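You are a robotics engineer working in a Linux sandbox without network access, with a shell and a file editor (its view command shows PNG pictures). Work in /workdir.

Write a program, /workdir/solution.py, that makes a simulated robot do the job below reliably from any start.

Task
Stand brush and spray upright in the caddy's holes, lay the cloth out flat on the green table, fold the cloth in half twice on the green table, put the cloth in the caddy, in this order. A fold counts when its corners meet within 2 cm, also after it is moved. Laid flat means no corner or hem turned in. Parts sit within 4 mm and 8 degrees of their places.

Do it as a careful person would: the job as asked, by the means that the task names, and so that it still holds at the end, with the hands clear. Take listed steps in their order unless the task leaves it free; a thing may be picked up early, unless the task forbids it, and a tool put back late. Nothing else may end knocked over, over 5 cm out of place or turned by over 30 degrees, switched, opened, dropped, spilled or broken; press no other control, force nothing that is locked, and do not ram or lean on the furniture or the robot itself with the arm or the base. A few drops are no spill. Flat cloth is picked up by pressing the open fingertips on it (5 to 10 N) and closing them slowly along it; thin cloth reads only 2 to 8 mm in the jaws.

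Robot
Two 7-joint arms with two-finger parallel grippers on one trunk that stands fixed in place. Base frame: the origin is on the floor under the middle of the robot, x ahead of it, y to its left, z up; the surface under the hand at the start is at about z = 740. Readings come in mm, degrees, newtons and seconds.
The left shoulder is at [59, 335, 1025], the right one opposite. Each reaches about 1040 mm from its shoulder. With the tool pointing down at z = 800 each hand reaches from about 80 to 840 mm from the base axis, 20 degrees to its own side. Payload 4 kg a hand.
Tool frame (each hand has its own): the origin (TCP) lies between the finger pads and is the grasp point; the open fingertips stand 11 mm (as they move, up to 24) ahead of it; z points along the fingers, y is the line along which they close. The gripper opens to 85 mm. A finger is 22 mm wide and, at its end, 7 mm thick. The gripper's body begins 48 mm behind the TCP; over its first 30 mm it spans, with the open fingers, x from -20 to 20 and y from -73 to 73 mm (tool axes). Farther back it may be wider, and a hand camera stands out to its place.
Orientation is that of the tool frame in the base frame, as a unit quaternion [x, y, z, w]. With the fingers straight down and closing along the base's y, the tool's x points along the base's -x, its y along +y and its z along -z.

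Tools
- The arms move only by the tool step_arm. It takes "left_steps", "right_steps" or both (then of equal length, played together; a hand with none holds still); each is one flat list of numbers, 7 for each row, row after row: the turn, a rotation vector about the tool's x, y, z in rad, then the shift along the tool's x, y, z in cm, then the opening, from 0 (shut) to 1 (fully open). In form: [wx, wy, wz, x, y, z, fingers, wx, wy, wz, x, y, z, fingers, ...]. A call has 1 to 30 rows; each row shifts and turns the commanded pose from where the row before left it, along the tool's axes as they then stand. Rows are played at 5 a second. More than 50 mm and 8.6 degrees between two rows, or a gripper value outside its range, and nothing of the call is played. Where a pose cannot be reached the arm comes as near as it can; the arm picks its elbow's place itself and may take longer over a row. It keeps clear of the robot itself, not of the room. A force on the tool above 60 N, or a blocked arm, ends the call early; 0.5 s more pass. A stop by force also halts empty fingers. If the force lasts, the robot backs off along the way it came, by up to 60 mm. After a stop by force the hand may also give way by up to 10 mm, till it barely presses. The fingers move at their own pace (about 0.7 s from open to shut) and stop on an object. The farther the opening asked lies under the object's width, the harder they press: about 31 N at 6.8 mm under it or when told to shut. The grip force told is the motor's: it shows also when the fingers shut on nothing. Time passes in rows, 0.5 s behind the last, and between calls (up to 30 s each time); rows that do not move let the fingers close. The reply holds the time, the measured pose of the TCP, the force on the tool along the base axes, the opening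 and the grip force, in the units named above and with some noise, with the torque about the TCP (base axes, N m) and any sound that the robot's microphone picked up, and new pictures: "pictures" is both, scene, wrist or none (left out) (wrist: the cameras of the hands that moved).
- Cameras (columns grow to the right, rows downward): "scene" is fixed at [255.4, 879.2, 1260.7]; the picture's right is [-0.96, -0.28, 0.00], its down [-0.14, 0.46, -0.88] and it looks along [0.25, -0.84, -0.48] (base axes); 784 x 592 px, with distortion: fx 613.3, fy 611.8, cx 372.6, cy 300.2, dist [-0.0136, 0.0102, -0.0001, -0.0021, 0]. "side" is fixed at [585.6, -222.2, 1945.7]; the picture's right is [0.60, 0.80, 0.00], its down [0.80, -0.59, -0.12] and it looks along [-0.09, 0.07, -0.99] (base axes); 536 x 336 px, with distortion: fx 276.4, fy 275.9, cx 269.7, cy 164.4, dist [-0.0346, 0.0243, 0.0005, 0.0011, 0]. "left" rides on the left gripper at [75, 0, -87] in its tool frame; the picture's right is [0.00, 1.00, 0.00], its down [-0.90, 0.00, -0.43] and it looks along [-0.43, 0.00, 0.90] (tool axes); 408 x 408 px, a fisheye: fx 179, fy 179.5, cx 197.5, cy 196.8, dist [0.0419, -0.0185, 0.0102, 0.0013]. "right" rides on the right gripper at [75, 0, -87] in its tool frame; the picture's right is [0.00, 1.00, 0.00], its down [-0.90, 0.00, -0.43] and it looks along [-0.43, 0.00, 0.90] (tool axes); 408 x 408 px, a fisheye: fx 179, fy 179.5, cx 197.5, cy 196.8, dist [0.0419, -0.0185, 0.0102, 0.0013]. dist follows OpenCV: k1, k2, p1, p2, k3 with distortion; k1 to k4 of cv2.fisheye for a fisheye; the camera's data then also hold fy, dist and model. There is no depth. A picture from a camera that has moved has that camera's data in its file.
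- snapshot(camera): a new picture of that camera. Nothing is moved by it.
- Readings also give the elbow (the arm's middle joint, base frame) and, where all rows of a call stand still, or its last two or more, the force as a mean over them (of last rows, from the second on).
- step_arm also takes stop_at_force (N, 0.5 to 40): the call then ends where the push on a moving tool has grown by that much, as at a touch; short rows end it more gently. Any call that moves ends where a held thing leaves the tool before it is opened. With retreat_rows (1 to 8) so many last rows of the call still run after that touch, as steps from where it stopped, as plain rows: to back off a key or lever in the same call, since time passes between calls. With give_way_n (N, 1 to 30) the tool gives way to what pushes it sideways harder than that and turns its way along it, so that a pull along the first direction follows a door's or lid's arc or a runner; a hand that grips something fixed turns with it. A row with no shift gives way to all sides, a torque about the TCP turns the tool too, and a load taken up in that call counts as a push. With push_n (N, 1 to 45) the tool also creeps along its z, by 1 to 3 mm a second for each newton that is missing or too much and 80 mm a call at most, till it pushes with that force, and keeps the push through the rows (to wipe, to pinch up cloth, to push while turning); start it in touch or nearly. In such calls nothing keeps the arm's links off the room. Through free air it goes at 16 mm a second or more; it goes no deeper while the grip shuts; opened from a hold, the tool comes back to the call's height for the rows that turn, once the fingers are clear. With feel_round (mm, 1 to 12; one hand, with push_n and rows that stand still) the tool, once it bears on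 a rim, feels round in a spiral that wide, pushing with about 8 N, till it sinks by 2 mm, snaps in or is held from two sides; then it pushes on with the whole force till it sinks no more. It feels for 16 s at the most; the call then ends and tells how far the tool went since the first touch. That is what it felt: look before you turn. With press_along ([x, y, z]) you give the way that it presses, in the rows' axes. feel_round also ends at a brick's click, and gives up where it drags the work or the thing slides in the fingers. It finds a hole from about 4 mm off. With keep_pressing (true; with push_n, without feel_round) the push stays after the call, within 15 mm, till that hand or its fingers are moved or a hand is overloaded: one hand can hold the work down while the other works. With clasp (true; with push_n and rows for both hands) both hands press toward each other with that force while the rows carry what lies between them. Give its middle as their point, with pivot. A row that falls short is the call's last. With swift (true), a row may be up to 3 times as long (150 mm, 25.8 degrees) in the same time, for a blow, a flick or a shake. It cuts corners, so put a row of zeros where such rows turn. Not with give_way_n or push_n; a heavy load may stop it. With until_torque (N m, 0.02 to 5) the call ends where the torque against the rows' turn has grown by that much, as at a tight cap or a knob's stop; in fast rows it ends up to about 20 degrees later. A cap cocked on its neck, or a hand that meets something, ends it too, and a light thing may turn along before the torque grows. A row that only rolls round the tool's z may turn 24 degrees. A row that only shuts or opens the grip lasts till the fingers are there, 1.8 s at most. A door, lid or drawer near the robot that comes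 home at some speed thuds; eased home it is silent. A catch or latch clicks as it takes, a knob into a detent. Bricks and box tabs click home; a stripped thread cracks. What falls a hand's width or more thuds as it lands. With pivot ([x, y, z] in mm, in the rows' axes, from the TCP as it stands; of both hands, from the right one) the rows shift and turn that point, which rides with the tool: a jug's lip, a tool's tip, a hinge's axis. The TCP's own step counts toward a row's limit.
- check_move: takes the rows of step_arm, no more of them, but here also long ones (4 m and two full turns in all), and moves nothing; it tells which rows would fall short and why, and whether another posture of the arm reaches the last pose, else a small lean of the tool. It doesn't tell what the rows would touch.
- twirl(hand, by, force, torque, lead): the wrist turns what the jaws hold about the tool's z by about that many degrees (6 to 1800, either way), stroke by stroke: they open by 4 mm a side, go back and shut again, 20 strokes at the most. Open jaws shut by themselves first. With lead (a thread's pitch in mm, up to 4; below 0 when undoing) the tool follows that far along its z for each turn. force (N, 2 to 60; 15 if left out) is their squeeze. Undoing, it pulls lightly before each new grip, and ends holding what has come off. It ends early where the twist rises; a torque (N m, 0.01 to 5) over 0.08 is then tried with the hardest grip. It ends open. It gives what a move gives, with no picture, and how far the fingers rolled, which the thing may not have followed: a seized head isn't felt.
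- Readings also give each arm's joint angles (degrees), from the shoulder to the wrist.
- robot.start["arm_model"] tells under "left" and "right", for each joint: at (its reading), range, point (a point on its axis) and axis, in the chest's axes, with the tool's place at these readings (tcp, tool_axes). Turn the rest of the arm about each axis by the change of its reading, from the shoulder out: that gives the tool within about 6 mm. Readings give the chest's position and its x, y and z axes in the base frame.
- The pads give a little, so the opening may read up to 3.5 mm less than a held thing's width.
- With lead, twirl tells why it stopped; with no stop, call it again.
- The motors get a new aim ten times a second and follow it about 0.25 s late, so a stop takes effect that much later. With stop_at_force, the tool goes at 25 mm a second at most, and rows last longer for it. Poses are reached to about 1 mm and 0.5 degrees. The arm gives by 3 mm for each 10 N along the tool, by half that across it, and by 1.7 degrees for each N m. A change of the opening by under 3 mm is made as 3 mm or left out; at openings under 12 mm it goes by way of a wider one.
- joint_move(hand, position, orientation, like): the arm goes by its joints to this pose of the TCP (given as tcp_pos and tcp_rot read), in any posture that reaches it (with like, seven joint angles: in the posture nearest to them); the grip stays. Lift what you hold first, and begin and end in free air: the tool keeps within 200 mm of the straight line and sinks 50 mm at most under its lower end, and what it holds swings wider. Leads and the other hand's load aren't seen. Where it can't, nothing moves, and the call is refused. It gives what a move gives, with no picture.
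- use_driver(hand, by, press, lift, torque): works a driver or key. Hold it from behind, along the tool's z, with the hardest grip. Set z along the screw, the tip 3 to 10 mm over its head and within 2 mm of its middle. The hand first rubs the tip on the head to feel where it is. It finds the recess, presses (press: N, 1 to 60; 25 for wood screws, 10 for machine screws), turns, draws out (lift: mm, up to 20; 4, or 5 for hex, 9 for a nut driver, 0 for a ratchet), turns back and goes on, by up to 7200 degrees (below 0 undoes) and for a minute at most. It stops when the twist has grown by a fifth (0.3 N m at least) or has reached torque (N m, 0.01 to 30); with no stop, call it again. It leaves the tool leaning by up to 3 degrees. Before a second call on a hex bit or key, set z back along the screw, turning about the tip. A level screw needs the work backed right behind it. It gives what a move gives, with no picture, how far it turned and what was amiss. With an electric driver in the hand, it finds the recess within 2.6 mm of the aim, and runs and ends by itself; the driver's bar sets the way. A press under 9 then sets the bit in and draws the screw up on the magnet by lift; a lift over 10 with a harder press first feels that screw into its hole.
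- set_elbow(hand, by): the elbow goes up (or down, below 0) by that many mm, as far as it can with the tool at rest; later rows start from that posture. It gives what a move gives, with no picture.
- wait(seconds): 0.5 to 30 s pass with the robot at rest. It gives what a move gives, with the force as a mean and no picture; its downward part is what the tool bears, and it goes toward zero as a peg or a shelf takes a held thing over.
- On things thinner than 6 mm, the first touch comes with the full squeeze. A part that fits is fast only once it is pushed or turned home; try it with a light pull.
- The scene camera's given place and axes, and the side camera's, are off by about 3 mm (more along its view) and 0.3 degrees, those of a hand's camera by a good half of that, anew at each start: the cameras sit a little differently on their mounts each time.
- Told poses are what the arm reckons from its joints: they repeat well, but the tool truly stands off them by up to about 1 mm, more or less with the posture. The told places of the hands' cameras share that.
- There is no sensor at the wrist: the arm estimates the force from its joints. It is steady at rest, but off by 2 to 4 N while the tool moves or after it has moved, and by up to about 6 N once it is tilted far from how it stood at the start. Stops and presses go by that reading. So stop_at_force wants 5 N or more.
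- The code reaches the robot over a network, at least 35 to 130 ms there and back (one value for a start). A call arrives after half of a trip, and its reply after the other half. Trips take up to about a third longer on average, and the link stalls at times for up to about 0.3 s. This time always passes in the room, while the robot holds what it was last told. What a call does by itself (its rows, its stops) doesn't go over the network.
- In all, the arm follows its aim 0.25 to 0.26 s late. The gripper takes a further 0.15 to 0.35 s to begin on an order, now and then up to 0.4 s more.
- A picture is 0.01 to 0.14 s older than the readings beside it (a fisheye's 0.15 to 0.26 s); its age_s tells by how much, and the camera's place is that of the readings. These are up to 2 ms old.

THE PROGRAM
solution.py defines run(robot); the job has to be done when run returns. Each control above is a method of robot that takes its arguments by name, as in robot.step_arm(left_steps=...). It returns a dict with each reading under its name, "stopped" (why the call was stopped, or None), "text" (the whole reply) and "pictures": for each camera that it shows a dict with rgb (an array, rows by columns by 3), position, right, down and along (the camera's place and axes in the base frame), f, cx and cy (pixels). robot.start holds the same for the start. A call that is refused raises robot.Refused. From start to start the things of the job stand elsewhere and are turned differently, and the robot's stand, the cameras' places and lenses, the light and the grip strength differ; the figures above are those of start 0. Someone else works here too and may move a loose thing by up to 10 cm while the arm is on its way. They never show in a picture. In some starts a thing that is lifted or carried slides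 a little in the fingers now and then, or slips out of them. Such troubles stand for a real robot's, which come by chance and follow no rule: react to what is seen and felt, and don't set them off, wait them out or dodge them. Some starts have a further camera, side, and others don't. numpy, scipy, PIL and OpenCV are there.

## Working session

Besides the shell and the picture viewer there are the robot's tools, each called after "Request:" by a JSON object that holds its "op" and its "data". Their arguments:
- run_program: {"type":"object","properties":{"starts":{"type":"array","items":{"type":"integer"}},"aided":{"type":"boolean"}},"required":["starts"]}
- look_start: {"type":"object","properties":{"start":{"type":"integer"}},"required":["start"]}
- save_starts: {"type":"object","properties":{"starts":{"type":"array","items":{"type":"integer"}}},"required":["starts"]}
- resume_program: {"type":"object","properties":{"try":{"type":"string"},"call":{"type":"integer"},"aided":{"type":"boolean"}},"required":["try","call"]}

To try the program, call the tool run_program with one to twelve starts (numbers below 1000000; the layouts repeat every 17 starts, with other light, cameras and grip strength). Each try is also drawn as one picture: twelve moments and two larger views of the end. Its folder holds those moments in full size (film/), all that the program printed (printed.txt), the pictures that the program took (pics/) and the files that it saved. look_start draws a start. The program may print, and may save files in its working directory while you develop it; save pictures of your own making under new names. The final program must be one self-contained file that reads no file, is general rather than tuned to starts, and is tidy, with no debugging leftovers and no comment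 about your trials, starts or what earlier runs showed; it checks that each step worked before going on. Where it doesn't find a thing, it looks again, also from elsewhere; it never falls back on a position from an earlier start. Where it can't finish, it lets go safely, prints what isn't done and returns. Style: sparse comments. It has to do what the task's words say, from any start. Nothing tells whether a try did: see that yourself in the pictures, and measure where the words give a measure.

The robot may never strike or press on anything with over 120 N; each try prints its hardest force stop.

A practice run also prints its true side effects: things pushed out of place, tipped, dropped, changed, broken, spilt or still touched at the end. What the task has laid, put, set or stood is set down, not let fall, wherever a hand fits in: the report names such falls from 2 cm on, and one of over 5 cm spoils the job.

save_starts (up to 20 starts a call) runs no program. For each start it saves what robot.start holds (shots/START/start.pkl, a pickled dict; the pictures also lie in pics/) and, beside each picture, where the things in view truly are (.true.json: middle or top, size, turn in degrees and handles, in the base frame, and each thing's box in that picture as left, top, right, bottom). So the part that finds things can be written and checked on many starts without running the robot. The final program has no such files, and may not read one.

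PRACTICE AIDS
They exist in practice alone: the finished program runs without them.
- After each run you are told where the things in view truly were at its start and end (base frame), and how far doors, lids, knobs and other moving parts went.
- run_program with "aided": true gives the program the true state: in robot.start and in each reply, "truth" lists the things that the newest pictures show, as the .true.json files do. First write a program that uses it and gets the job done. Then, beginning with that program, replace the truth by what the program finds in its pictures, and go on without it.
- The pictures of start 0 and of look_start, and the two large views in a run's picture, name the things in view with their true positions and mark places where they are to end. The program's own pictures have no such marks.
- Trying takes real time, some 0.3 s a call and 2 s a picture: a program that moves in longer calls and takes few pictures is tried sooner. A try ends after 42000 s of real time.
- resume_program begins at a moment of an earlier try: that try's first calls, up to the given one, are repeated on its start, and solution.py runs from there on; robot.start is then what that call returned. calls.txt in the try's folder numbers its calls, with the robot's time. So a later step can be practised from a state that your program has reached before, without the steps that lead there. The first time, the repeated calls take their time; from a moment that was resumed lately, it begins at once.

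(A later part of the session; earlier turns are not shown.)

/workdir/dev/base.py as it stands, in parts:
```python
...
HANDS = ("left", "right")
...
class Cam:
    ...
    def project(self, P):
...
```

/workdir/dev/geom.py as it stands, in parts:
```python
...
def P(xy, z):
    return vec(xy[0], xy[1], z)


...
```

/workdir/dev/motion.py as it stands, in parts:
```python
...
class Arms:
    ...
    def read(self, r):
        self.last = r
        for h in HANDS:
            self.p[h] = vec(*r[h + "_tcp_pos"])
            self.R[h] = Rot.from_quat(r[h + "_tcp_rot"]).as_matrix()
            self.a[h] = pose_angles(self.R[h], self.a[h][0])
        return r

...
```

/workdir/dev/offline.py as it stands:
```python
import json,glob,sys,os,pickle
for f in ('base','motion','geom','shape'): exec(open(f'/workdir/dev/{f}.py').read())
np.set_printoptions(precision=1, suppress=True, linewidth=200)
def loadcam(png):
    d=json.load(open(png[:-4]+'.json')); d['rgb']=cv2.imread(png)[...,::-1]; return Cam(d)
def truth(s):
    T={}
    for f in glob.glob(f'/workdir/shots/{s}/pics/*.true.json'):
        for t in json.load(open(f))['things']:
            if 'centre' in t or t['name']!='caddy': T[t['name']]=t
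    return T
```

View /tmp/m1.png

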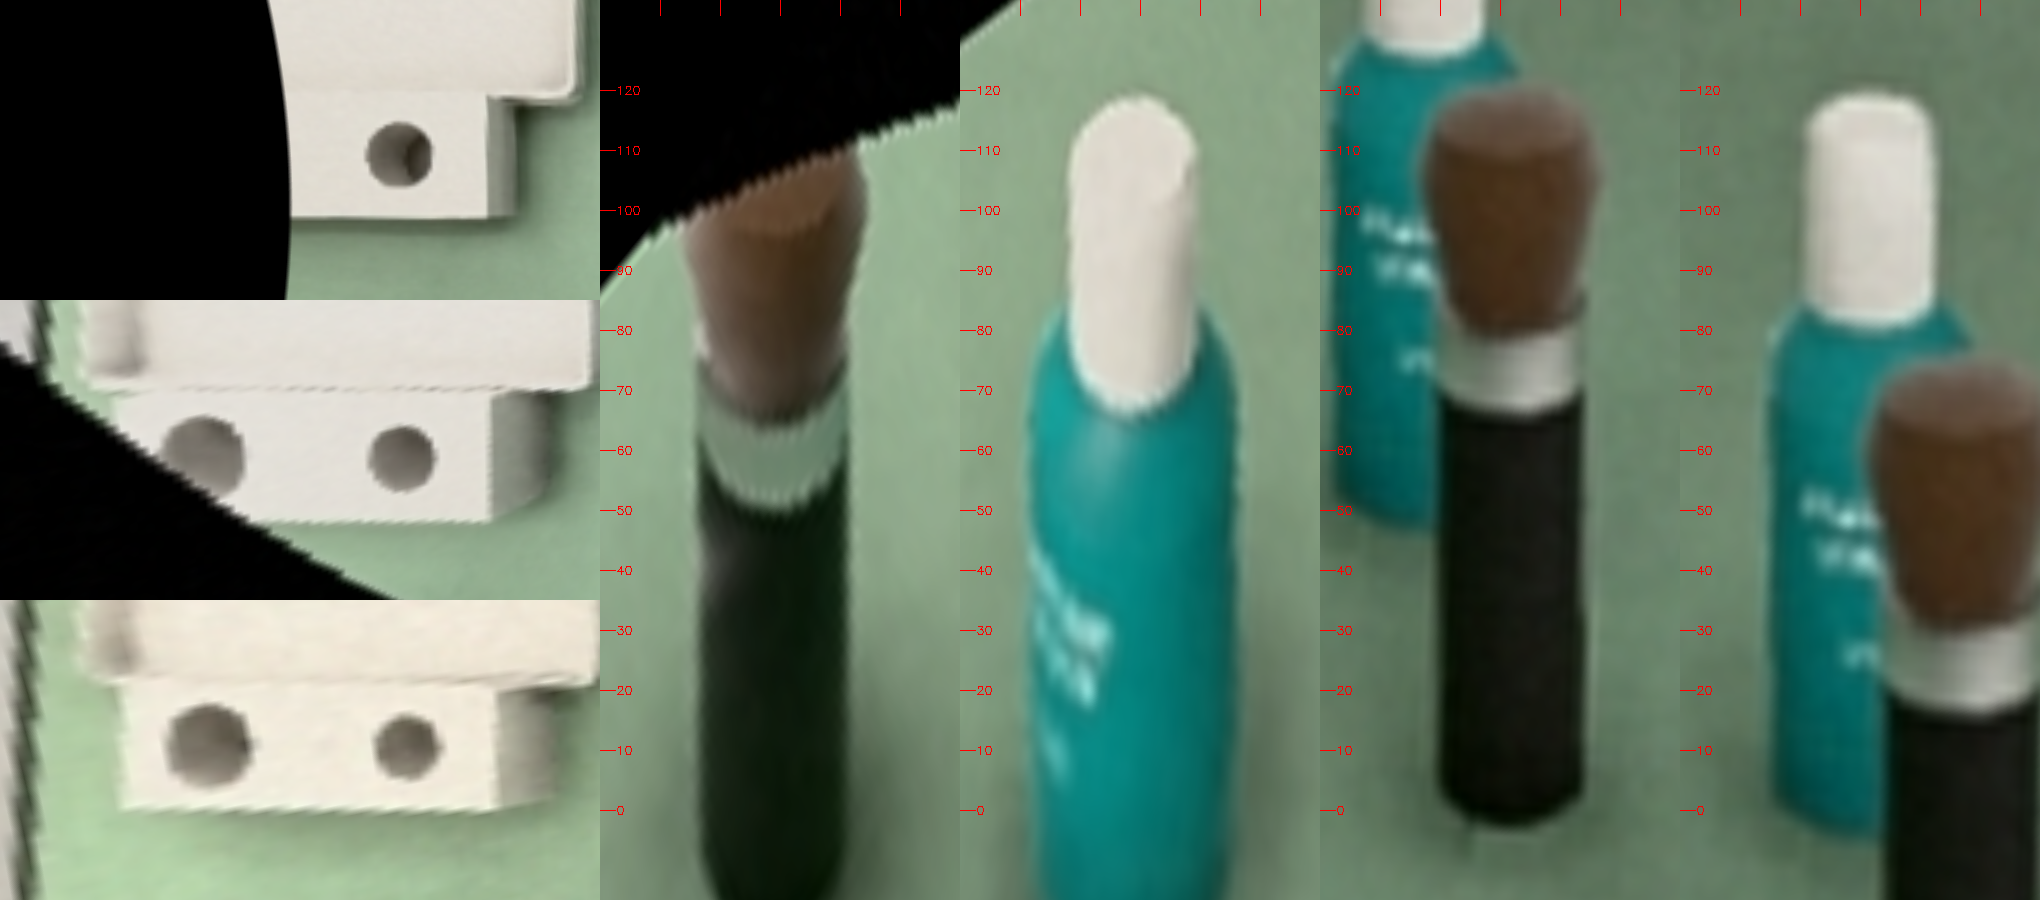

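View /workdir/start0/pics/000_scene.png

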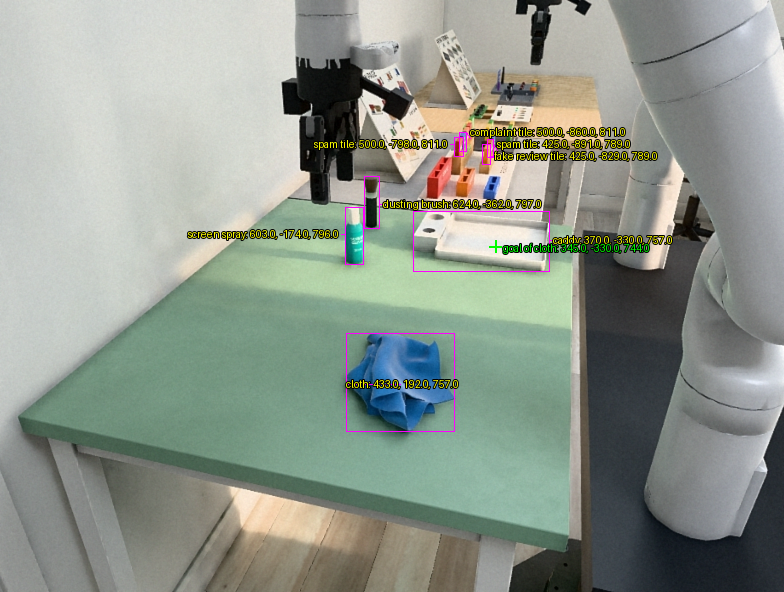

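```bash
cd /workdir && cat > /tmp/c.py <<'EOF'
exec(open('/workdir/dev/offline.py').read())
from scipy.ndimage import map_coordinates
rows={}
files=[(f,int(f.split('/')[1])) for f in glob.glob('shots/*/pics/*right.png')+glob.glob('shots/*/pics/*left.png')]
for d in glob.glob('runs/00[57]_start*'):
    k=int(d.split('start')[1])%17
    files+=[(f,k) for f in sorted(glob.glob(d+'/pics/*left.png')+glob.glob(d+'/pics/*right.png'))[:14:2]]
for f,k in files:
    cam=loadcam(f); T=truth(k)
    if cam.p[2]<1000 or cam.R[2,2]>-0.8: continue
    tb=np.array(T['green table']['top']); b=np.array(T['dusting brush']['centre']); s=np.array(T['screen spray']['centre'])
    def at(p):
        uv=cam.project(np.array(p,float))
        if np.hypot(*(uv-cam.c))>190 or uv[1]>205: return None
        return np.array([map_coordinates(cam.rgb[...,c].astype(float),[[uv[1]],[uv[0]]],order=1)[0] for c in range(3)])
    g=cam.rgb.astype(float); S=g.sum(-1)+30; m=((g[...,1]-g[...,0])/S>0.025)&((g[...,1]-g[...,2])/S>0.025)&(S>150)
    lev=np.median(S[m])
    for n,p in dict(table=tb+[0,-60,0],table2=tb+[-320,-100,0],table3=tb+[300,100,0],tray=tb+[-190,-290,4],block=tb+[-57,-290,34],hole=tb+[-57.5,-330,34],teal=P(s,770),cap=P(s,845),handle=P(b,770),head=P(b,845)).items():
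        c=at(p)
        if c is not None:
            S=c.sum()+30; rows.setdefault(n,[]).append([(c[1]-c[0])/S,(c[1]-c[2])/S,S/lev])
np.set_printoptions(precision=3)
for n,v in rows.items():
    v=np.array(v); print(n,len(v),'r',np.percentile(v[:,0],[2,10,50,90,98]),'b',np.percentile(v[:,1],[2,10,50,90,98]),'lum',np.percentile(v[:,2],[2,10,50,90,98]))
for k in range(17):
    T=truth(k); st=pickle.load(open(f'shots/{k}/start.pkl','rb'))
    print(k,T['green table']['top'],T['caddy']['centre'],T['caddy']['yaw'],T['dusting brush']['centre'][:2],T['screen spray']['centre'][:2],st['left_tcp_pos'],st['right_tcp_pos'],[round(st[h+'_joint angles'][2]) for h in HANDS])
EOF
python3 /tmp/c.py
```

```text
table2 64 r [0.048 0.051 0.059 0.075 0.08 ] b [0.041 0.043 0.051 0.066 0.075] lum [1.018 1.037 1.091 1.146 1.258]
tray 60 r [-0.013 -0.008 -0.001  0.008  0.019] b [-0.005 -0.001  0.006  0.019  0.023] lum [1.194 1.246 1.362 1.48  1.598]
table 121 r [0.045 0.053 0.065 0.198 0.222] b [-0.173 -0.16   0.053  0.075  0.08 ] lum [0.638 0.732 0.978 1.03  1.069]
block 53 r [-0.011 -0.006 -0.001  0.003  0.016] b [-0.002 -0.     0.006  0.017  0.025] lum [1.193 1.214 1.359 1.425 1.489]
hole 42 r [-0.018 -0.015 -0.004  0.018  0.026] b [-0.005  0.002  0.016  0.031  0.037] lum [0.586 0.617 0.715 0.82  0.843]
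handle 31 r [0.015 0.067 0.144 0.195 0.215] b [0.015 0.036 0.091 0.167 0.19 ] lum [0.14  0.146 0.175 0.42  0.694]
teal 49 r [0.192 0.26  0.378 0.432 0.438] b [-0.004  0.006  0.016  0.045  0.048] lum [0.452 0.508 0.586 0.742 0.907]
cap 20 r [-0.011 -0.006  0.     0.013  0.02 ] b [-0.     0.     0.008  0.015  0.028] lum [1.223 1.223 1.338 1.399 1.429]
table3 15 r [0.043 0.054 0.065 0.077 0.081] b [0.044 0.05  0.059 0.078 0.082] lum [0.916 0.929 0.958 0.987 1.025]
head 15 r [-0.092 -0.087 -0.075 -0.062 -0.058] b [0.051 0.053 0.076 0.084 0.091] lum [0.449 0.488 0.53  0.596 0.612]
0 [535.0, -40.0, 740.0] [370.0, -330.0, 757.0] -90.0 [624.0, -362.0] [603.0, -174.0] [508.8, 190.5, 1023.5] [309.4, -572.5, 1085.3] [-46, 4]
1 [585.0, 10.0, 740.0] [420.0, -280.0, 757.0] -90.0 [650.0, -321.0] [537.0, -112.0] [478.8, 257.6, 1023.6] [330.6, -548.5, 1075.1] [-38, 11]
2 [535.0, -40.0, 740.0] [370.0, -330.0, 757.0] -90.0 [691.0, -322.0] [584.0, -273.0] [492.9, 229.6, 1043.1] [306.6, -575.3, 1076.8] [-33, 1]
3 [585.0, -40.0, 740.0] [420.0, -330.0, 757.0] -90.0 [554.0, -159.0] [685.0, -392.0] [438.7, 137.7, 1087.8] [307.4, -572.2, 1084.1] [-30, 6]
4 [585.0, -40.0, 740.0] [420.0, -330.0, 757.0] -90.0 [684.0, -301.0] [658.0, -238.0] [422.6, 180.0, 1072.8] [506.8, -196.3, 1044.0] [-30, -47]
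5 [535.0, -140.0, 740.0] [370.0, -430.0, 757.0] -90.0 [592.0, -371.0] [670.0, -396.0] [528.0, 128.0, 1013.4] [465.5, -281.0, 1083.7] [-36, -78]
6 [535.0, -40.0, 740.0] [370.0, -330.0, 757.0] -90.0 [609.0, -377.0] [476.0, -473.0] [444.0, 118.6, 1063.3] [475.9, -262.7, 1023.8] [-42, -80]
7 [585.0, -40.0, 740.0] [420.0, -330.0, 757.0] -90.0 [721.0, -318.0] [683.0, -422.0] [439.6, 135.7, 1042.7] [300.1, -581.8, 1066.7] [-44, 1]
8 [535.0, -40.0, 740.0] [370.0, -330.0, 757.0] -90.0 [641.0, -310.0] [573.0, -242.0] [425.3, 176.8, 1062.2] [308.8, -573.5, 1076.4] [-32, 2]
9 [535.0, -40.0, 740.0] [370.0, -330.0, 757.0] -90.0 [641.0, -180.0] [553.0, -385.0] [498.2, 216.7, 1061.0] [485.0, -244.4, 993.4] [-24, -58]
10 [535.0, -40.0, 740.0] [370.0, -330.0, 757.0] -90.0 [632.0, -329.0] [585.0, -255.0] [508.0, 192.7, 1048.5] [396.8, -661.9, 1007.0] [-36, -5]
11 [635.0, -90.0, 740.0] [470.0, -380.0, 757.0] -90.0 [722.0, -474.0] [576.0, -160.0] [531.1, 113.7, 1023.0] [502.3, -207.5, 1050.6] [-34, -56]
12 [535.0, -40.0, 740.0] [370.0, -330.0, 757.0] -90.0 [755.0, -209.0] [604.0, -255.0] [501.9, 207.7, 1047.9] [416.6, -195.7, 1074.2] [-30, -51]
13 [585.0, -90.0, 740.0] [420.0, -380.0, 757.0] -90.0 [662.0, -247.0] [769.0, -431.0] [521.7, 151.7, 1017.0] [368.3, -688.3, 981.5] [-40, -3]
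14 [535.0, -90.0, 740.0] [370.0, -380.0, 757.0] -90.0 [618.0, -302.0] [629.0, -483.0] [523.9, 144.3, 982.8] [274.7, -600.4, 1051.3] [-29, -7]
15 [535.0, 10.0, 740.0] [370.0, -280.0, 757.0] -90.0 [623.0, -337.0] [591.0, -193.0] [459.2, 291.1, 1023.8] [497.6, -218.3, 1030.6] [-67, -62]
16 [585.0, -90.0, 740.0] [420.0, -380.0, 757.0] -90.0 [644.0, -338.0] [710.0, -269.0] [517.3, 166.2, 998.3] [527.4, -283.0, 990.3] [-42, -57]
```

```bash
cd /workdir && ls -la . dev runs | head -120 && wc -l dev/*.py && cat mk.sh
```

```text
.:
total 92
drwxr-xr-x  8 agent agent  4096 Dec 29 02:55 .
drwxr-xr-x 22 root  root   4096 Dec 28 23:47 ..
drwxr-xr-x  2 agent agent  4096 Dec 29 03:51 __pycache__
-rw-r--r--  1 agent agent   902 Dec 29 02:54 brief.py
-rw-r--r--  1 agent agent   916 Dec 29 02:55 crop.py
drwxr-xr-x  2 agent agent  4096 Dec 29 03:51 dev
-rwxr-xr-x  1 agent agent   108 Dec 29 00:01 mk.sh
-rw-r--r--  1 agent agent   638 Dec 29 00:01 mont.py
drwxr-xr-x  2 agent agent  4096 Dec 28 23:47 pics
drwxr-xr-x 49 agent agent  4096 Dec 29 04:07 runs
drwxr-xr-x 19 agent agent  4096 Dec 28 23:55 shots
-rw-r--r--  1 agent agent   602 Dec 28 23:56 show_truth.py
-rw-r--r--  1 agent agent 38436 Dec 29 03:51 solution.py
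drwxr-xr-x  3 agent agent  4096 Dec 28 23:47 start0

dev:
total 140
drwxr-xr-x 2 agent agent  4096 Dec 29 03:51 .
drwxr-xr-x 8 agent agent  4096 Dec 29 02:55 ..
-rw-r--r-- 1 agent agent  2770 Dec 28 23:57 base.py
-rw-r--r-- 1 agent agent 15437 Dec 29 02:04 cloth.py
-rw-r--r-- 1 agent agent 14377 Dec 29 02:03 cloth_v1.py
-rw-r--r-- 1 agent agent  3391 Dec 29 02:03 dbg.py
-rw-r--r-- 1 agent agent  1265 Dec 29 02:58 e1.py
-rw-r--r-- 1 agent agent   996 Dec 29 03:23 e2.py
-rw-r--r-- 1 agent agent   610 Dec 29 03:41 e3.py
-rw-r--r-- 1 agent agent  1592 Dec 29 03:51 e4.py
-rw-r--r-- 1 agent agent  4199 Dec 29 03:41 exbase.py
-rw-r--r-- 1 agent agent  1186 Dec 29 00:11 exp_col.py
-rw-r--r-- 1 agent agent  1919 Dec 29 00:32 geom.py
-rw-r--r-- 1 agent agent  4830 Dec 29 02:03 mock.py
-rw-r--r-- 1 agent agent  1652 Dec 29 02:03 mock6.py
-rw-r--r-- 1 agent agent  3717 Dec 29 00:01 motion.py
-rw-r--r-- 1 agent agent   502 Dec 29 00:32 offline.py
-rw-r--r-- 1 agent agent  5411 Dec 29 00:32 shape.py
-rw-r--r-- 1 agent agent  1206 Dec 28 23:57 t1.py
-rw-r--r-- 1 agent agent  1456 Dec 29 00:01 t2.py
-rw-r--r-- 1 agent agent  4811 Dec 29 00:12 t3.py
-rw-r--r-- 1 agent agent  2537 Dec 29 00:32 t4.py
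-rw-r--r-- 1 agent agent  1478 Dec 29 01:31 t5.py
-rw-r--r-- 1 agent agent  4585 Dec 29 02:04 t6.py

runs:
total 196
drwxr-xr-x 49 agent agent 4096 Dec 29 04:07 .
drwxr-xr-x  8 agent agent 4096 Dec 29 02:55 ..
drwxr-xr-x  4 agent agent 4096 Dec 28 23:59 002_start0
drwxr-xr-x  4 agent agent 4096 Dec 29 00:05 003_start0
drwxr-xr-x  4 agent agent 4096 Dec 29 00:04 003_start1
drwxr-xr-x  4 agent agent 4096 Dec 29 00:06 003_start2
drwxr-xr-x  4 agent agent 4096 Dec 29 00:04 003_start6
drwxr-xr-x  4 agent agent 4096 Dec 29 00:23 004_start10
drwxr-xr-x  4 agent agent 4096 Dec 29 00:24 004_start13
drwxr-xr-x  4 agent agent 4096 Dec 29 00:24 004_start14
drwxr-xr-x  4 agent agent 4096 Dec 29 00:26 004_start16
drwxr-xr-x  4 agent agent 4096 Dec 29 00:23 004_start19
drwxr-xr-x  4 agent agent 4096 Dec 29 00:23 004_start2
drwxr-xr-x  4 agent agent 4096 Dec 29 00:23 004_start21
drwxr-xr-x  4 agent agent 4096 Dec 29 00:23 004_start4
drwxr-xr-x  4 agent agent 4096 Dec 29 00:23 004_start5
drwxr-xr-x  4 agent agent 4096 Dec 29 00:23 004_start6
drwxr-xr-x  4 agent agent 4096 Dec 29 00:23 004_start7
drwxr-xr-x  4 agent agent 4096 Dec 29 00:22 004_start8
drwxr-xr-x  4 agent agent 4096 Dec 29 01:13 005_start10
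drwxr-xr-x  4 agent agent 4096 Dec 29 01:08 005_start13
drwxr-xr-x  4 agent agent 4096 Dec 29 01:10 005_start14
drwxr-xr-x  4 agent agent 4096 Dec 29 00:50 005_start16
drwxr-xr-x  4 agent agent 4096 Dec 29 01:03 005_start19
drwxr-xr-x  4 agent agent 4096 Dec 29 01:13 005_start2
drwxr-xr-x  4 agent agent 4096 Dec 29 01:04 005_start21
drwxr-xr-x  4 agent agent 4096 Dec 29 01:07 005_start4
drwxr-xr-x  4 agent agent 4096 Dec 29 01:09 005_start5
drwxr-xr-x  4 agent agent 4096 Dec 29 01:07 005_start6
drwxr-xr-x  4 agent agent 4096 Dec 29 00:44 005_start7
drwxr-xr-x  4 agent agent 4096 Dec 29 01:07 005_start8
drwxr-xr-x  4 agent agent 4096 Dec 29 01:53 006_start21
drwxr-xr-x  4 agent agent 4096 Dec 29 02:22 007_start10
drwxr-xr-x  4 agent agent 4096 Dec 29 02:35 007_start13
drwxr-xr-x  4 agent agent 4096 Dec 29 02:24 007_start14
drwxr-xr-x  4 agent agent 4096 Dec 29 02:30 007_start16
drwxr-xr-x  4 agent agent 4096 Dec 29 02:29 007_start19
drwxr-xr-x  4 agent agent 4096 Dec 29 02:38 007_start2
drwxr-xr-x  4 agent agent 4096 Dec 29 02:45 007_start21
drwxr-xr-x  4 agent agent 4096 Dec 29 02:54 007_start4
drwxr-xr-x  4 agent agent 4096 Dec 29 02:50 007_start5
drwxr-xr-x  4 agent agent 4096 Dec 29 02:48 007_start6
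drwxr-xr-x  4 agent agent 4096 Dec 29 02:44 007_start7
drwxr-xr-x  4 agent agent 4096 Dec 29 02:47 007_start8
drwxr-xr-x  4 agent agent 4096 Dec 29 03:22 008_start16
drwxr-xr-x  4 agent agent 4096 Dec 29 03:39 009_start16
drwxr-xr-x  4 agent agent 4096 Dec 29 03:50 010_start16
drwxr-xr-x  4 agent agent 4096 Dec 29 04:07 011_start16
drwxr-xr-x  4 agent agent 4096 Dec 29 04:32 012_start16
   84 dev/base.py
  324 dev/cloth.py
  315 dev/cloth_v1.py
   77 dev/dbg.py
   34 dev/e1.py
   25 dev/e2.py
   16 dev/e3.py
   35 dev/e4.py
   82 dev/exbase.py
   21 dev/exp_col.py
   69 dev/geom.py
   98 dev/mock.py
   36 dev/mock6.py
   97 dev/motion.py
   11 dev/offline.py
  116 dev/shape.py
   31 dev/t1.py
   36 dev/t2.py
  110 dev/t3.py
   56 dev/t4.py
   40 dev/t5.py
  101 dev/t6.py
 1814 total
#!/bin/sh
cd /workdir/dev; cat "$@" > ../solution.py; python3 -m py_compile ../solution.py && echo ok; date
```

```bash
cd /workdir && cat dev/base.py dev/motion.py dev/geom.py dev/shape.py
```

```text
import math
import numpy as np
import cv2
from scipy.spatial.transform import Rotation as Rot, Slerp

HANDS = ("left", "right")
UP = np.array([0.0, 0.0, 1.0])
R_DOWN = np.diag([-1.0, 1.0, -1.0])


def vec(*a):
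    return np.array(a, float)


def unit(v):
    v = np.asarray(v, float)
    return v / (np.linalg.norm(v) + 1e-12)


def norm(v):
    return float(np.linalg.norm(v))


def rot(axis, deg):
    return Rot.from_rotvec(unit(axis) * math.radians(deg)).as_matrix()


def down(yaw=0.0, pitch=0.0, roll=0.0):
    return rot(UP, yaw) @ R_DOWN @ rot((0, 1, 0), pitch) @ rot((1, 0, 0), roll)


class Cam:
    def __init__(self, pic):
        self.rgb = np.ascontiguousarray(pic["rgb"])
        self.p = np.array(pic["position"], float)
        u, _, vt = np.linalg.svd(np.array([pic["right"], pic["down"], pic["along"]], float))
        self.R = u @ vt
        self.f = np.array([pic["f"], pic.get("fy", pic["f"])], float)
        self.c = np.array([pic["cx"], pic["cy"]], float)
        self.fish = pic.get("model") == "fisheye"
        self.k = np.zeros(5)
        k = np.ravel(pic.get("dist", []))
        self.k[:len(k)] = k
        self.h, self.w = self.rgb.shape[:2]

    def _bend(self, t):
        k, s = self.k, t * t
        return t * (1 + s * (k[0] + s * (k[1] + s * (k[2] + s * k[3]))))

    def _warp(self, xy):
        k = self.k
        x, y = xy[..., 0], xy[..., 1]
        s = np.minimum(x * x + y * y, 3.0)
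        g = 1 + s * (k[0] + s * (k[1] + s * k[4]))
        return np.stack([x * g + 2 * k[2] * x * y + k[3] * (s + 2 * x * x),
                         y * g + k[2] * (s + 2 * y * y) + 2 * k[3] * x * y], -1)

    def project(self, P):
        q = (np.asarray(P, float) - self.p) @ self.R.T
        if self.fish:
            r = np.hypot(q[..., 0], q[..., 1]) + 1e-9
            xy = q[..., :2] * (self._bend(np.minimum(np.arctan2(r, q[..., 2]), 1.6)) / r)[..., None]
        else:
            xy = self._warp(q[..., :2] / np.maximum(q[..., 2:], 1e-3))
        return xy * self.f + self.c

    def rays(self, uv):
        xy = (np.asarray(uv, float) - self.c) / self.f
        if self.fish:
            r = np.hypot(xy[..., 0], xy[..., 1]) + 1e-9
            grid = np.linspace(0, 1.7, 600)
            t = np.interp(r, self._bend(grid), grid)
            q = np.concatenate([xy * (np.sin(t) / r)[..., None], np.cos(t)[..., None]], -1)
        else:
            g = xy.copy()
            for _ in range(6):
                g += xy - self._warp(g)
            q = np.concatenate([g, np.ones_like(g[..., :1])], -1)
            q /= np.linalg.norm(q, axis=-1, keepdims=True)
        return q @ self.R

    def on_plane(self, uv, z):
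        d = self.rays(uv)
        return self.p + d * ((z - self.p[2]) / np.minimum(d[..., 2], -1e-3))[..., None]


SHOULDER = {"left": vec(59, 335), "right": vec(59, -335)}


def pose_rot(a):
    lean = Rot.from_rotvec(np.radians([a[2], a[1], 0.0])).as_matrix()
    return rot(UP, a[0]) @ R_DOWN @ lean


def pose_angles(R, near):
    z = R.T @ -UP
    s = math.hypot(z[0], z[1])
    t = math.degrees(math.atan2(s, z[2])) / max(s, 1e-9)
    pitch, roll = -z[0] * t, z[1] * t
    flat = R @ pose_rot((0, pitch, roll)).T
    yaw = math.degrees(math.atan2(flat[1, 0], flat[0, 0]))
    return vec(near + (yaw - near + 180) % 360 - 180, pitch, roll)


def to(p=None, a=None, w=None):
    return {"p": p, "a": a, "w": w}


class Arms:
    def __init__(self, robot):
        self.robot = robot
        self.p, self.R, self.a, self.w = {}, {}, {h: vec(0, 0, 0) for h in HANDS}, {}
        self.read(robot.start)
        for h in HANDS:
            self.w[h] = min(85.0, self.width(h))
            az = self.azimuth(h, self.p[h])
            j7 = self.last[h + "_joint angles"][6] * (1 if h == "left" else -1)
            self.a[h] = pose_angles(self.R[h], az + 180 - j7)

    @staticmethod
    def azimuth(h, p):
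        d = p[:2] - SHOULDER[h]
        return math.degrees(math.atan2(d[1], d[0]))

    def read(self, r):
        self.last = r
        for h in HANDS:
            self.p[h] = vec(*r[h + "_tcp_pos"])
            self.R[h] = Rot.from_quat(r[h + "_tcp_rot"]).as_matrix()
            self.a[h] = pose_angles(self.R[h], self.a[h][0])
        return r

    def width(self, h):
        return self.last[h + "_width"]

    def force(self, h):
        return vec(*self.last[h + "_force"])

    def look(self, name):
        return Cam(self.robot.snapshot(camera=name)["pictures"][name])

    def move(self, *legs, speed=230.0, **opts):
        """Each leg is a dict of hand -> to(...), with optional 'rows' or 'speed'."""
        hands = [h for h in HANDS if any(h in leg for leg in legs)]
        at = {h: (self.p[h], self.a[h], self.w[h]) for h in hands}
        path = {h: [] for h in hands}
        for leg in legs:
            goal, n = {}, leg.get("rows", 1)
            for h in hands:
                t = leg.get(h, to())
                p = at[h][0] if t["p"] is None else np.array(t["p"], float)
                a = at[h][1] if t["a"] is None else np.pad(np.ravel(t["a"]).astype(float), (0, 3))[:3]
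                goal[h] = (p, a, at[h][2] if t["w"] is None else t["w"])
                n = max(n, math.ceil(norm(p - at[h][0]) / min(47.0, leg.get("speed", speed) / 5)),
                        math.ceil((norm(a[1:] - at[h][1][1:]) ** 2 * 1.2 + (a[0] - at[h][1][0]) ** 2) ** 0.5 / 7.6))
            for h in hands:
                for i in range(1, n + 1):
                    path[h].append(tuple(u + (v - u) * i / n for u, v in zip(at[h], goal[h])))
            at = goal
        total = len(path[hands[0]])
        size = math.ceil(total / math.ceil(total / 30))
        prev = {h: (self.p[h], self.R[h]) for h in hands}
        for k in range(0, total, size):
            steps = {}
            for h in hands:
                p0, R0 = prev[h]
                rows = []
                for p, a, w in path[h][k:k + size]:
                    R = pose_rot(a)
                    turn, shift = Rot.from_matrix(R0.T @ R).as_rotvec(), R0.T @ (p - p0) / 10
                    rows += [*turn, *shift, min(1.0, max(0.0, w / 85))]
                    p0, R0 = p, R
                prev[h] = (p0, R0)
                steps[h + "_steps"] = [round(float(x), 5) for x in rows]
            r = self.robot.step_arm(**steps, **opts)
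            for h in hands:
                _, self.a[h], self.w[h] = path[h][min(total, k + size) - 1]
            self.read(r)
            if r["stopped"]:
                break
        return r


TIP = 24.0


def P(xy, z):
    return vec(xy[0], xy[1], z)


def heading(d):
    return math.degrees(math.atan2(d[1], d[0]))


def toward(deg):
    return vec(math.cos(math.radians(deg)), math.sin(math.radians(deg)))


def wrap(deg):
    return (deg + 180) % 360 - 180


def perp(d):
    return vec(-d[1], d[0])


def other(h):
    return "right" if h == "left" else "left"


def leaned(yaw, lean):
    """Angles of a tool whose fingers point along the horizontal vector lean, by its length in degrees."""
    t = pose_rot((yaw, 0, 0)).T @ P(lean, 0)
    return vec(yaw, t[0], -t[1])


def in_reach(h, tip, a, slack=0.0):
    z = pose_rot(a)[:, 2]
    d = tip - (310 + TIP) * z - P(SHOULDER[h], 1025)
    L = norm(d)
    if not 265 < L < 715 - slack:
        return False
    rise = math.asin(d[2] / L) - math.acos((L * L + 314 ** 2 - 421 ** 2) / (2 * L * 314))
    return P(unit(d[:2]) * math.cos(rise), math.sin(rise)) @ z > math.cos(math.radians(110))


def tip_to(h, tip, yaw, w=None, lean=(0, 0)):
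    """Fingertips to a point; the tool leans outward as far as the reach asks for."""
    out = unit(tip[:2] - SHOULDER[h])
    for deg in range(0, 64, 3):
        a = leaned(yaw, vec(*lean) + out * deg)
        if in_reach(h, tip, a):
            break
    else:
        a = leaned(yaw, vec(*lean))
    return to(tip - TIP * pose_rot(a)[:, 2], a, w)


def yaw_margin(h, xy, yaw):
    return 180 - abs(yaw - Arms.azimuth(h, xy) - 180)


def pick_yaw(h, xy, yaw, step=180, then=None, now=None):
    """Of the equivalent yaws, one that keeps the wrist off its ends, also after a later (place, turn)."""
    def worth(y):
        m = yaw_margin(h, xy, y)
        if then is not None:
            m = min(m, yaw_margin(h, then[0], y + then[1]))
        return min(m, 30) - (0 if now is None else abs(y - now) / 20) + m / 100
    return max((yaw % step + step * k for k in range(-360 // step, 720 // step)), key=worth)


def plan_view(cam, box, z, res=1.0):
    X, Y = np.meshgrid(np.arange(box[0], box[1], res), np.arange(box[2], box[3], res), indexing="ij")
    uv = cam.project(np.stack([X, Y, np.full_like(X, z)], -1)).astype(np.float32)
    return cv2.remap(cam.rgb, uv[..., 0], uv[..., 1], cv2.INTER_LINEAR).astype(np.float32)


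def blueness(f):
    s = f.sum(-1) + 30
    return np.minimum((f[..., 2] - f[..., 1]) / s, (f[..., 2] - f[..., 0]) / s - 0.04)


def disc(r):
    return cv2.getStructuringElement(cv2.MORPH_ELLIPSE, (2 * r + 1, 2 * r + 1))


def fit_line(q):
    m = q.mean(0)
    d = np.linalg.eigh(np.cov((q - m).T))[1][:, 1]
    return m, d * (1 if d @ (q[-1] - q[0]) >= 0 else -1)


def cross_lines(a, b):
    return a[0] + a[1] * np.linalg.solve(np.array([a[1], -b[1]]).T, b[0] - a[0])[0]


class Corner:
    def __init__(self, c, seen, i):
        n = len(c)
        self.i, self.sides, self.runs, lines = i, [], [], []
        for sg in (1, -1):
            q = c[(i + sg * np.arange(5, min(310, n // 2))) % n]
            k = 12
            while k + 4 <= len(q):
                m, d = fit_line(q[:k + 4])
                if np.abs((q[:k + 4] - m) @ perp(d)).max() > 1.3 + k / 60:
                    break
                k += 4
            lines.append(fit_line(q[:min(k, 45)]))
            self.sides.append(lines[-1][1])
            self.runs.append(k + 5)
        self.angle = math.degrees(math.acos(np.clip(self.sides[0] @ self.sides[1], -1, 1)))
        self.tip, self.blunt = c[i], 8.0
        if 25 < self.angle < 150:
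            x = cross_lines(*lines)
            self.blunt = float(np.linalg.norm(c[(i + np.arange(-8, 9)) % n] - x, axis=1).min())
            if self.blunt < 7:
                self.tip = x
        self.inward = unit(perp(self.sides[0]) - perp(self.sides[1]) + self.sides[0] + self.sides[1])
        self.seen = bool(seen[(i + np.arange(-25, 26)) % n].all())
        self.worth = (math.exp(-((self.angle - 89) / 16) ** 2) * min(1, min(self.runs) / 55) ** 1.5
                      * (0.7 + 0.3 * min(1, max(self.runs) / 80)) / (1 + (self.blunt / 5.5) ** 4) * self.seen)


class Shape:
    """The cloth's outline on the table's plane, with its corners."""

    def __init__(self, cam, box, z):
        self.origin = vec(box[0], box[2])
        self.image = cv2.GaussianBlur(plan_view(cam, box, z), (0, 0), 1.0)
        blue = blueness(self.image) > 0.048
        mask = cv2.morphologyEx(blue.astype(np.uint8), cv2.MORPH_CLOSE, disc(1))
        found = cv2.findContours(mask, cv2.RETR_EXTERNAL, cv2.CHAIN_APPROX_NONE)[0]
        best = max(found, key=cv2.contourArea, default=None)
        self.area = 0.0 if best is None else cv2.contourArea(best)
        self.corners, self.whole = [], False
        if self.area < 600:
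            self.area = 0.0
            return
        self.mask = cv2.drawContours(np.zeros_like(mask), [best], -1, 1, -1)
        c = best[:, 0, ::-1].astype(float)
        if np.sum(c[:, 0] * np.roll(c[:, 1], -1) - c[:, 1] * np.roll(c[:, 0], -1)) < 0:
            c = c[::-1]
        c = sum(np.roll(c, k, 0) for k in (-1, 0, 1)) / 3
        c = np.r_[c, c[:1]]
        s = np.r_[0, np.cumsum(np.linalg.norm(np.diff(c, axis=0), axis=1))]
        c = np.stack([np.interp(np.arange(0, s[-1]), s, c[:, k]) for k in (0, 1)], -1)
        light = self.image.sum(-1)
        hidden = (light < 0.3 * np.median(light[light > 90])) & (cv2.dilate(self.mask, disc(2)) == 0)
        hidden[[0, -1]] = hidden[:, [0, -1]] = True
        hidden = cv2.dilate(hidden.astype(np.uint8), disc(9))
        seen = hidden[tuple(np.round(c).astype(int).T)] == 0
        self.whole = bool(seen.all())
        self.c = c = c + self.origin
        self.centre = np.argwhere(self.mask).mean(0) + self.origin
        a, b = np.roll(c, -12, 0) - c, np.roll(c, 12, 0) - c
        inner = np.degrees(np.arctan2(a[:, 0] * b[:, 1] - a[:, 1] * b[:, 0], (a * b).sum(1))) % 360
        least = np.min([np.roll(inner, k) for k in range(-9, 10)], 0)
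        self.corners = [Corner(c, seen, i) for i in np.flatnonzero((inner == least) & (inner < 145))]

    def covers(self, pts):
        k = np.round(np.asarray(pts) - self.origin).astype(int).reshape(-1, 2)
        inside = ((k >= 0) & (k < self.mask.shape)).all(1)
        return np.where(inside, self.mask[tuple(np.clip(k, 0, np.array(self.mask.shape) - 1).T)], 0)

    def footing(self, xy, yaw, width):
        """The smaller share of a fingertip that would stand on cloth."""
        d = toward(yaw)
        along = np.arange(-10, 11, 2.0)[:, None] * d
        return min(self.covers(xy + along + perp(d) * s * (width / 2 + 3.5)).mean() for s in (1, -1))

    def quad(self):
        """The four outermost corners, counterclockwise, and how far the outline strays from their sides."""
        box = cv2.boxPoints(cv2.minAreaRect(self.c.astype(np.float32))).astype(float)
        box = box[np.argsort([heading(p - self.centre) for p in box])]
        pts = []
        for k in range(4):
            out = unit(unit(box[k] - box[k - 1]) + unit(box[k] - box[(k + 1) % 4]))
            p = self.c[np.argmax(self.c @ out)]
            near = [q.tip for q in self.corners if norm(q.tip - p) < 8]
            pts.append(near[0] if near else p)
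        pts = np.array(pts)
        poly = pts.astype(np.float32)
        stray = max(abs(cv2.pointPolygonTest(poly, (float(x), float(y)), True)) for x, y in self.c[::3])
        return pts, stray
```

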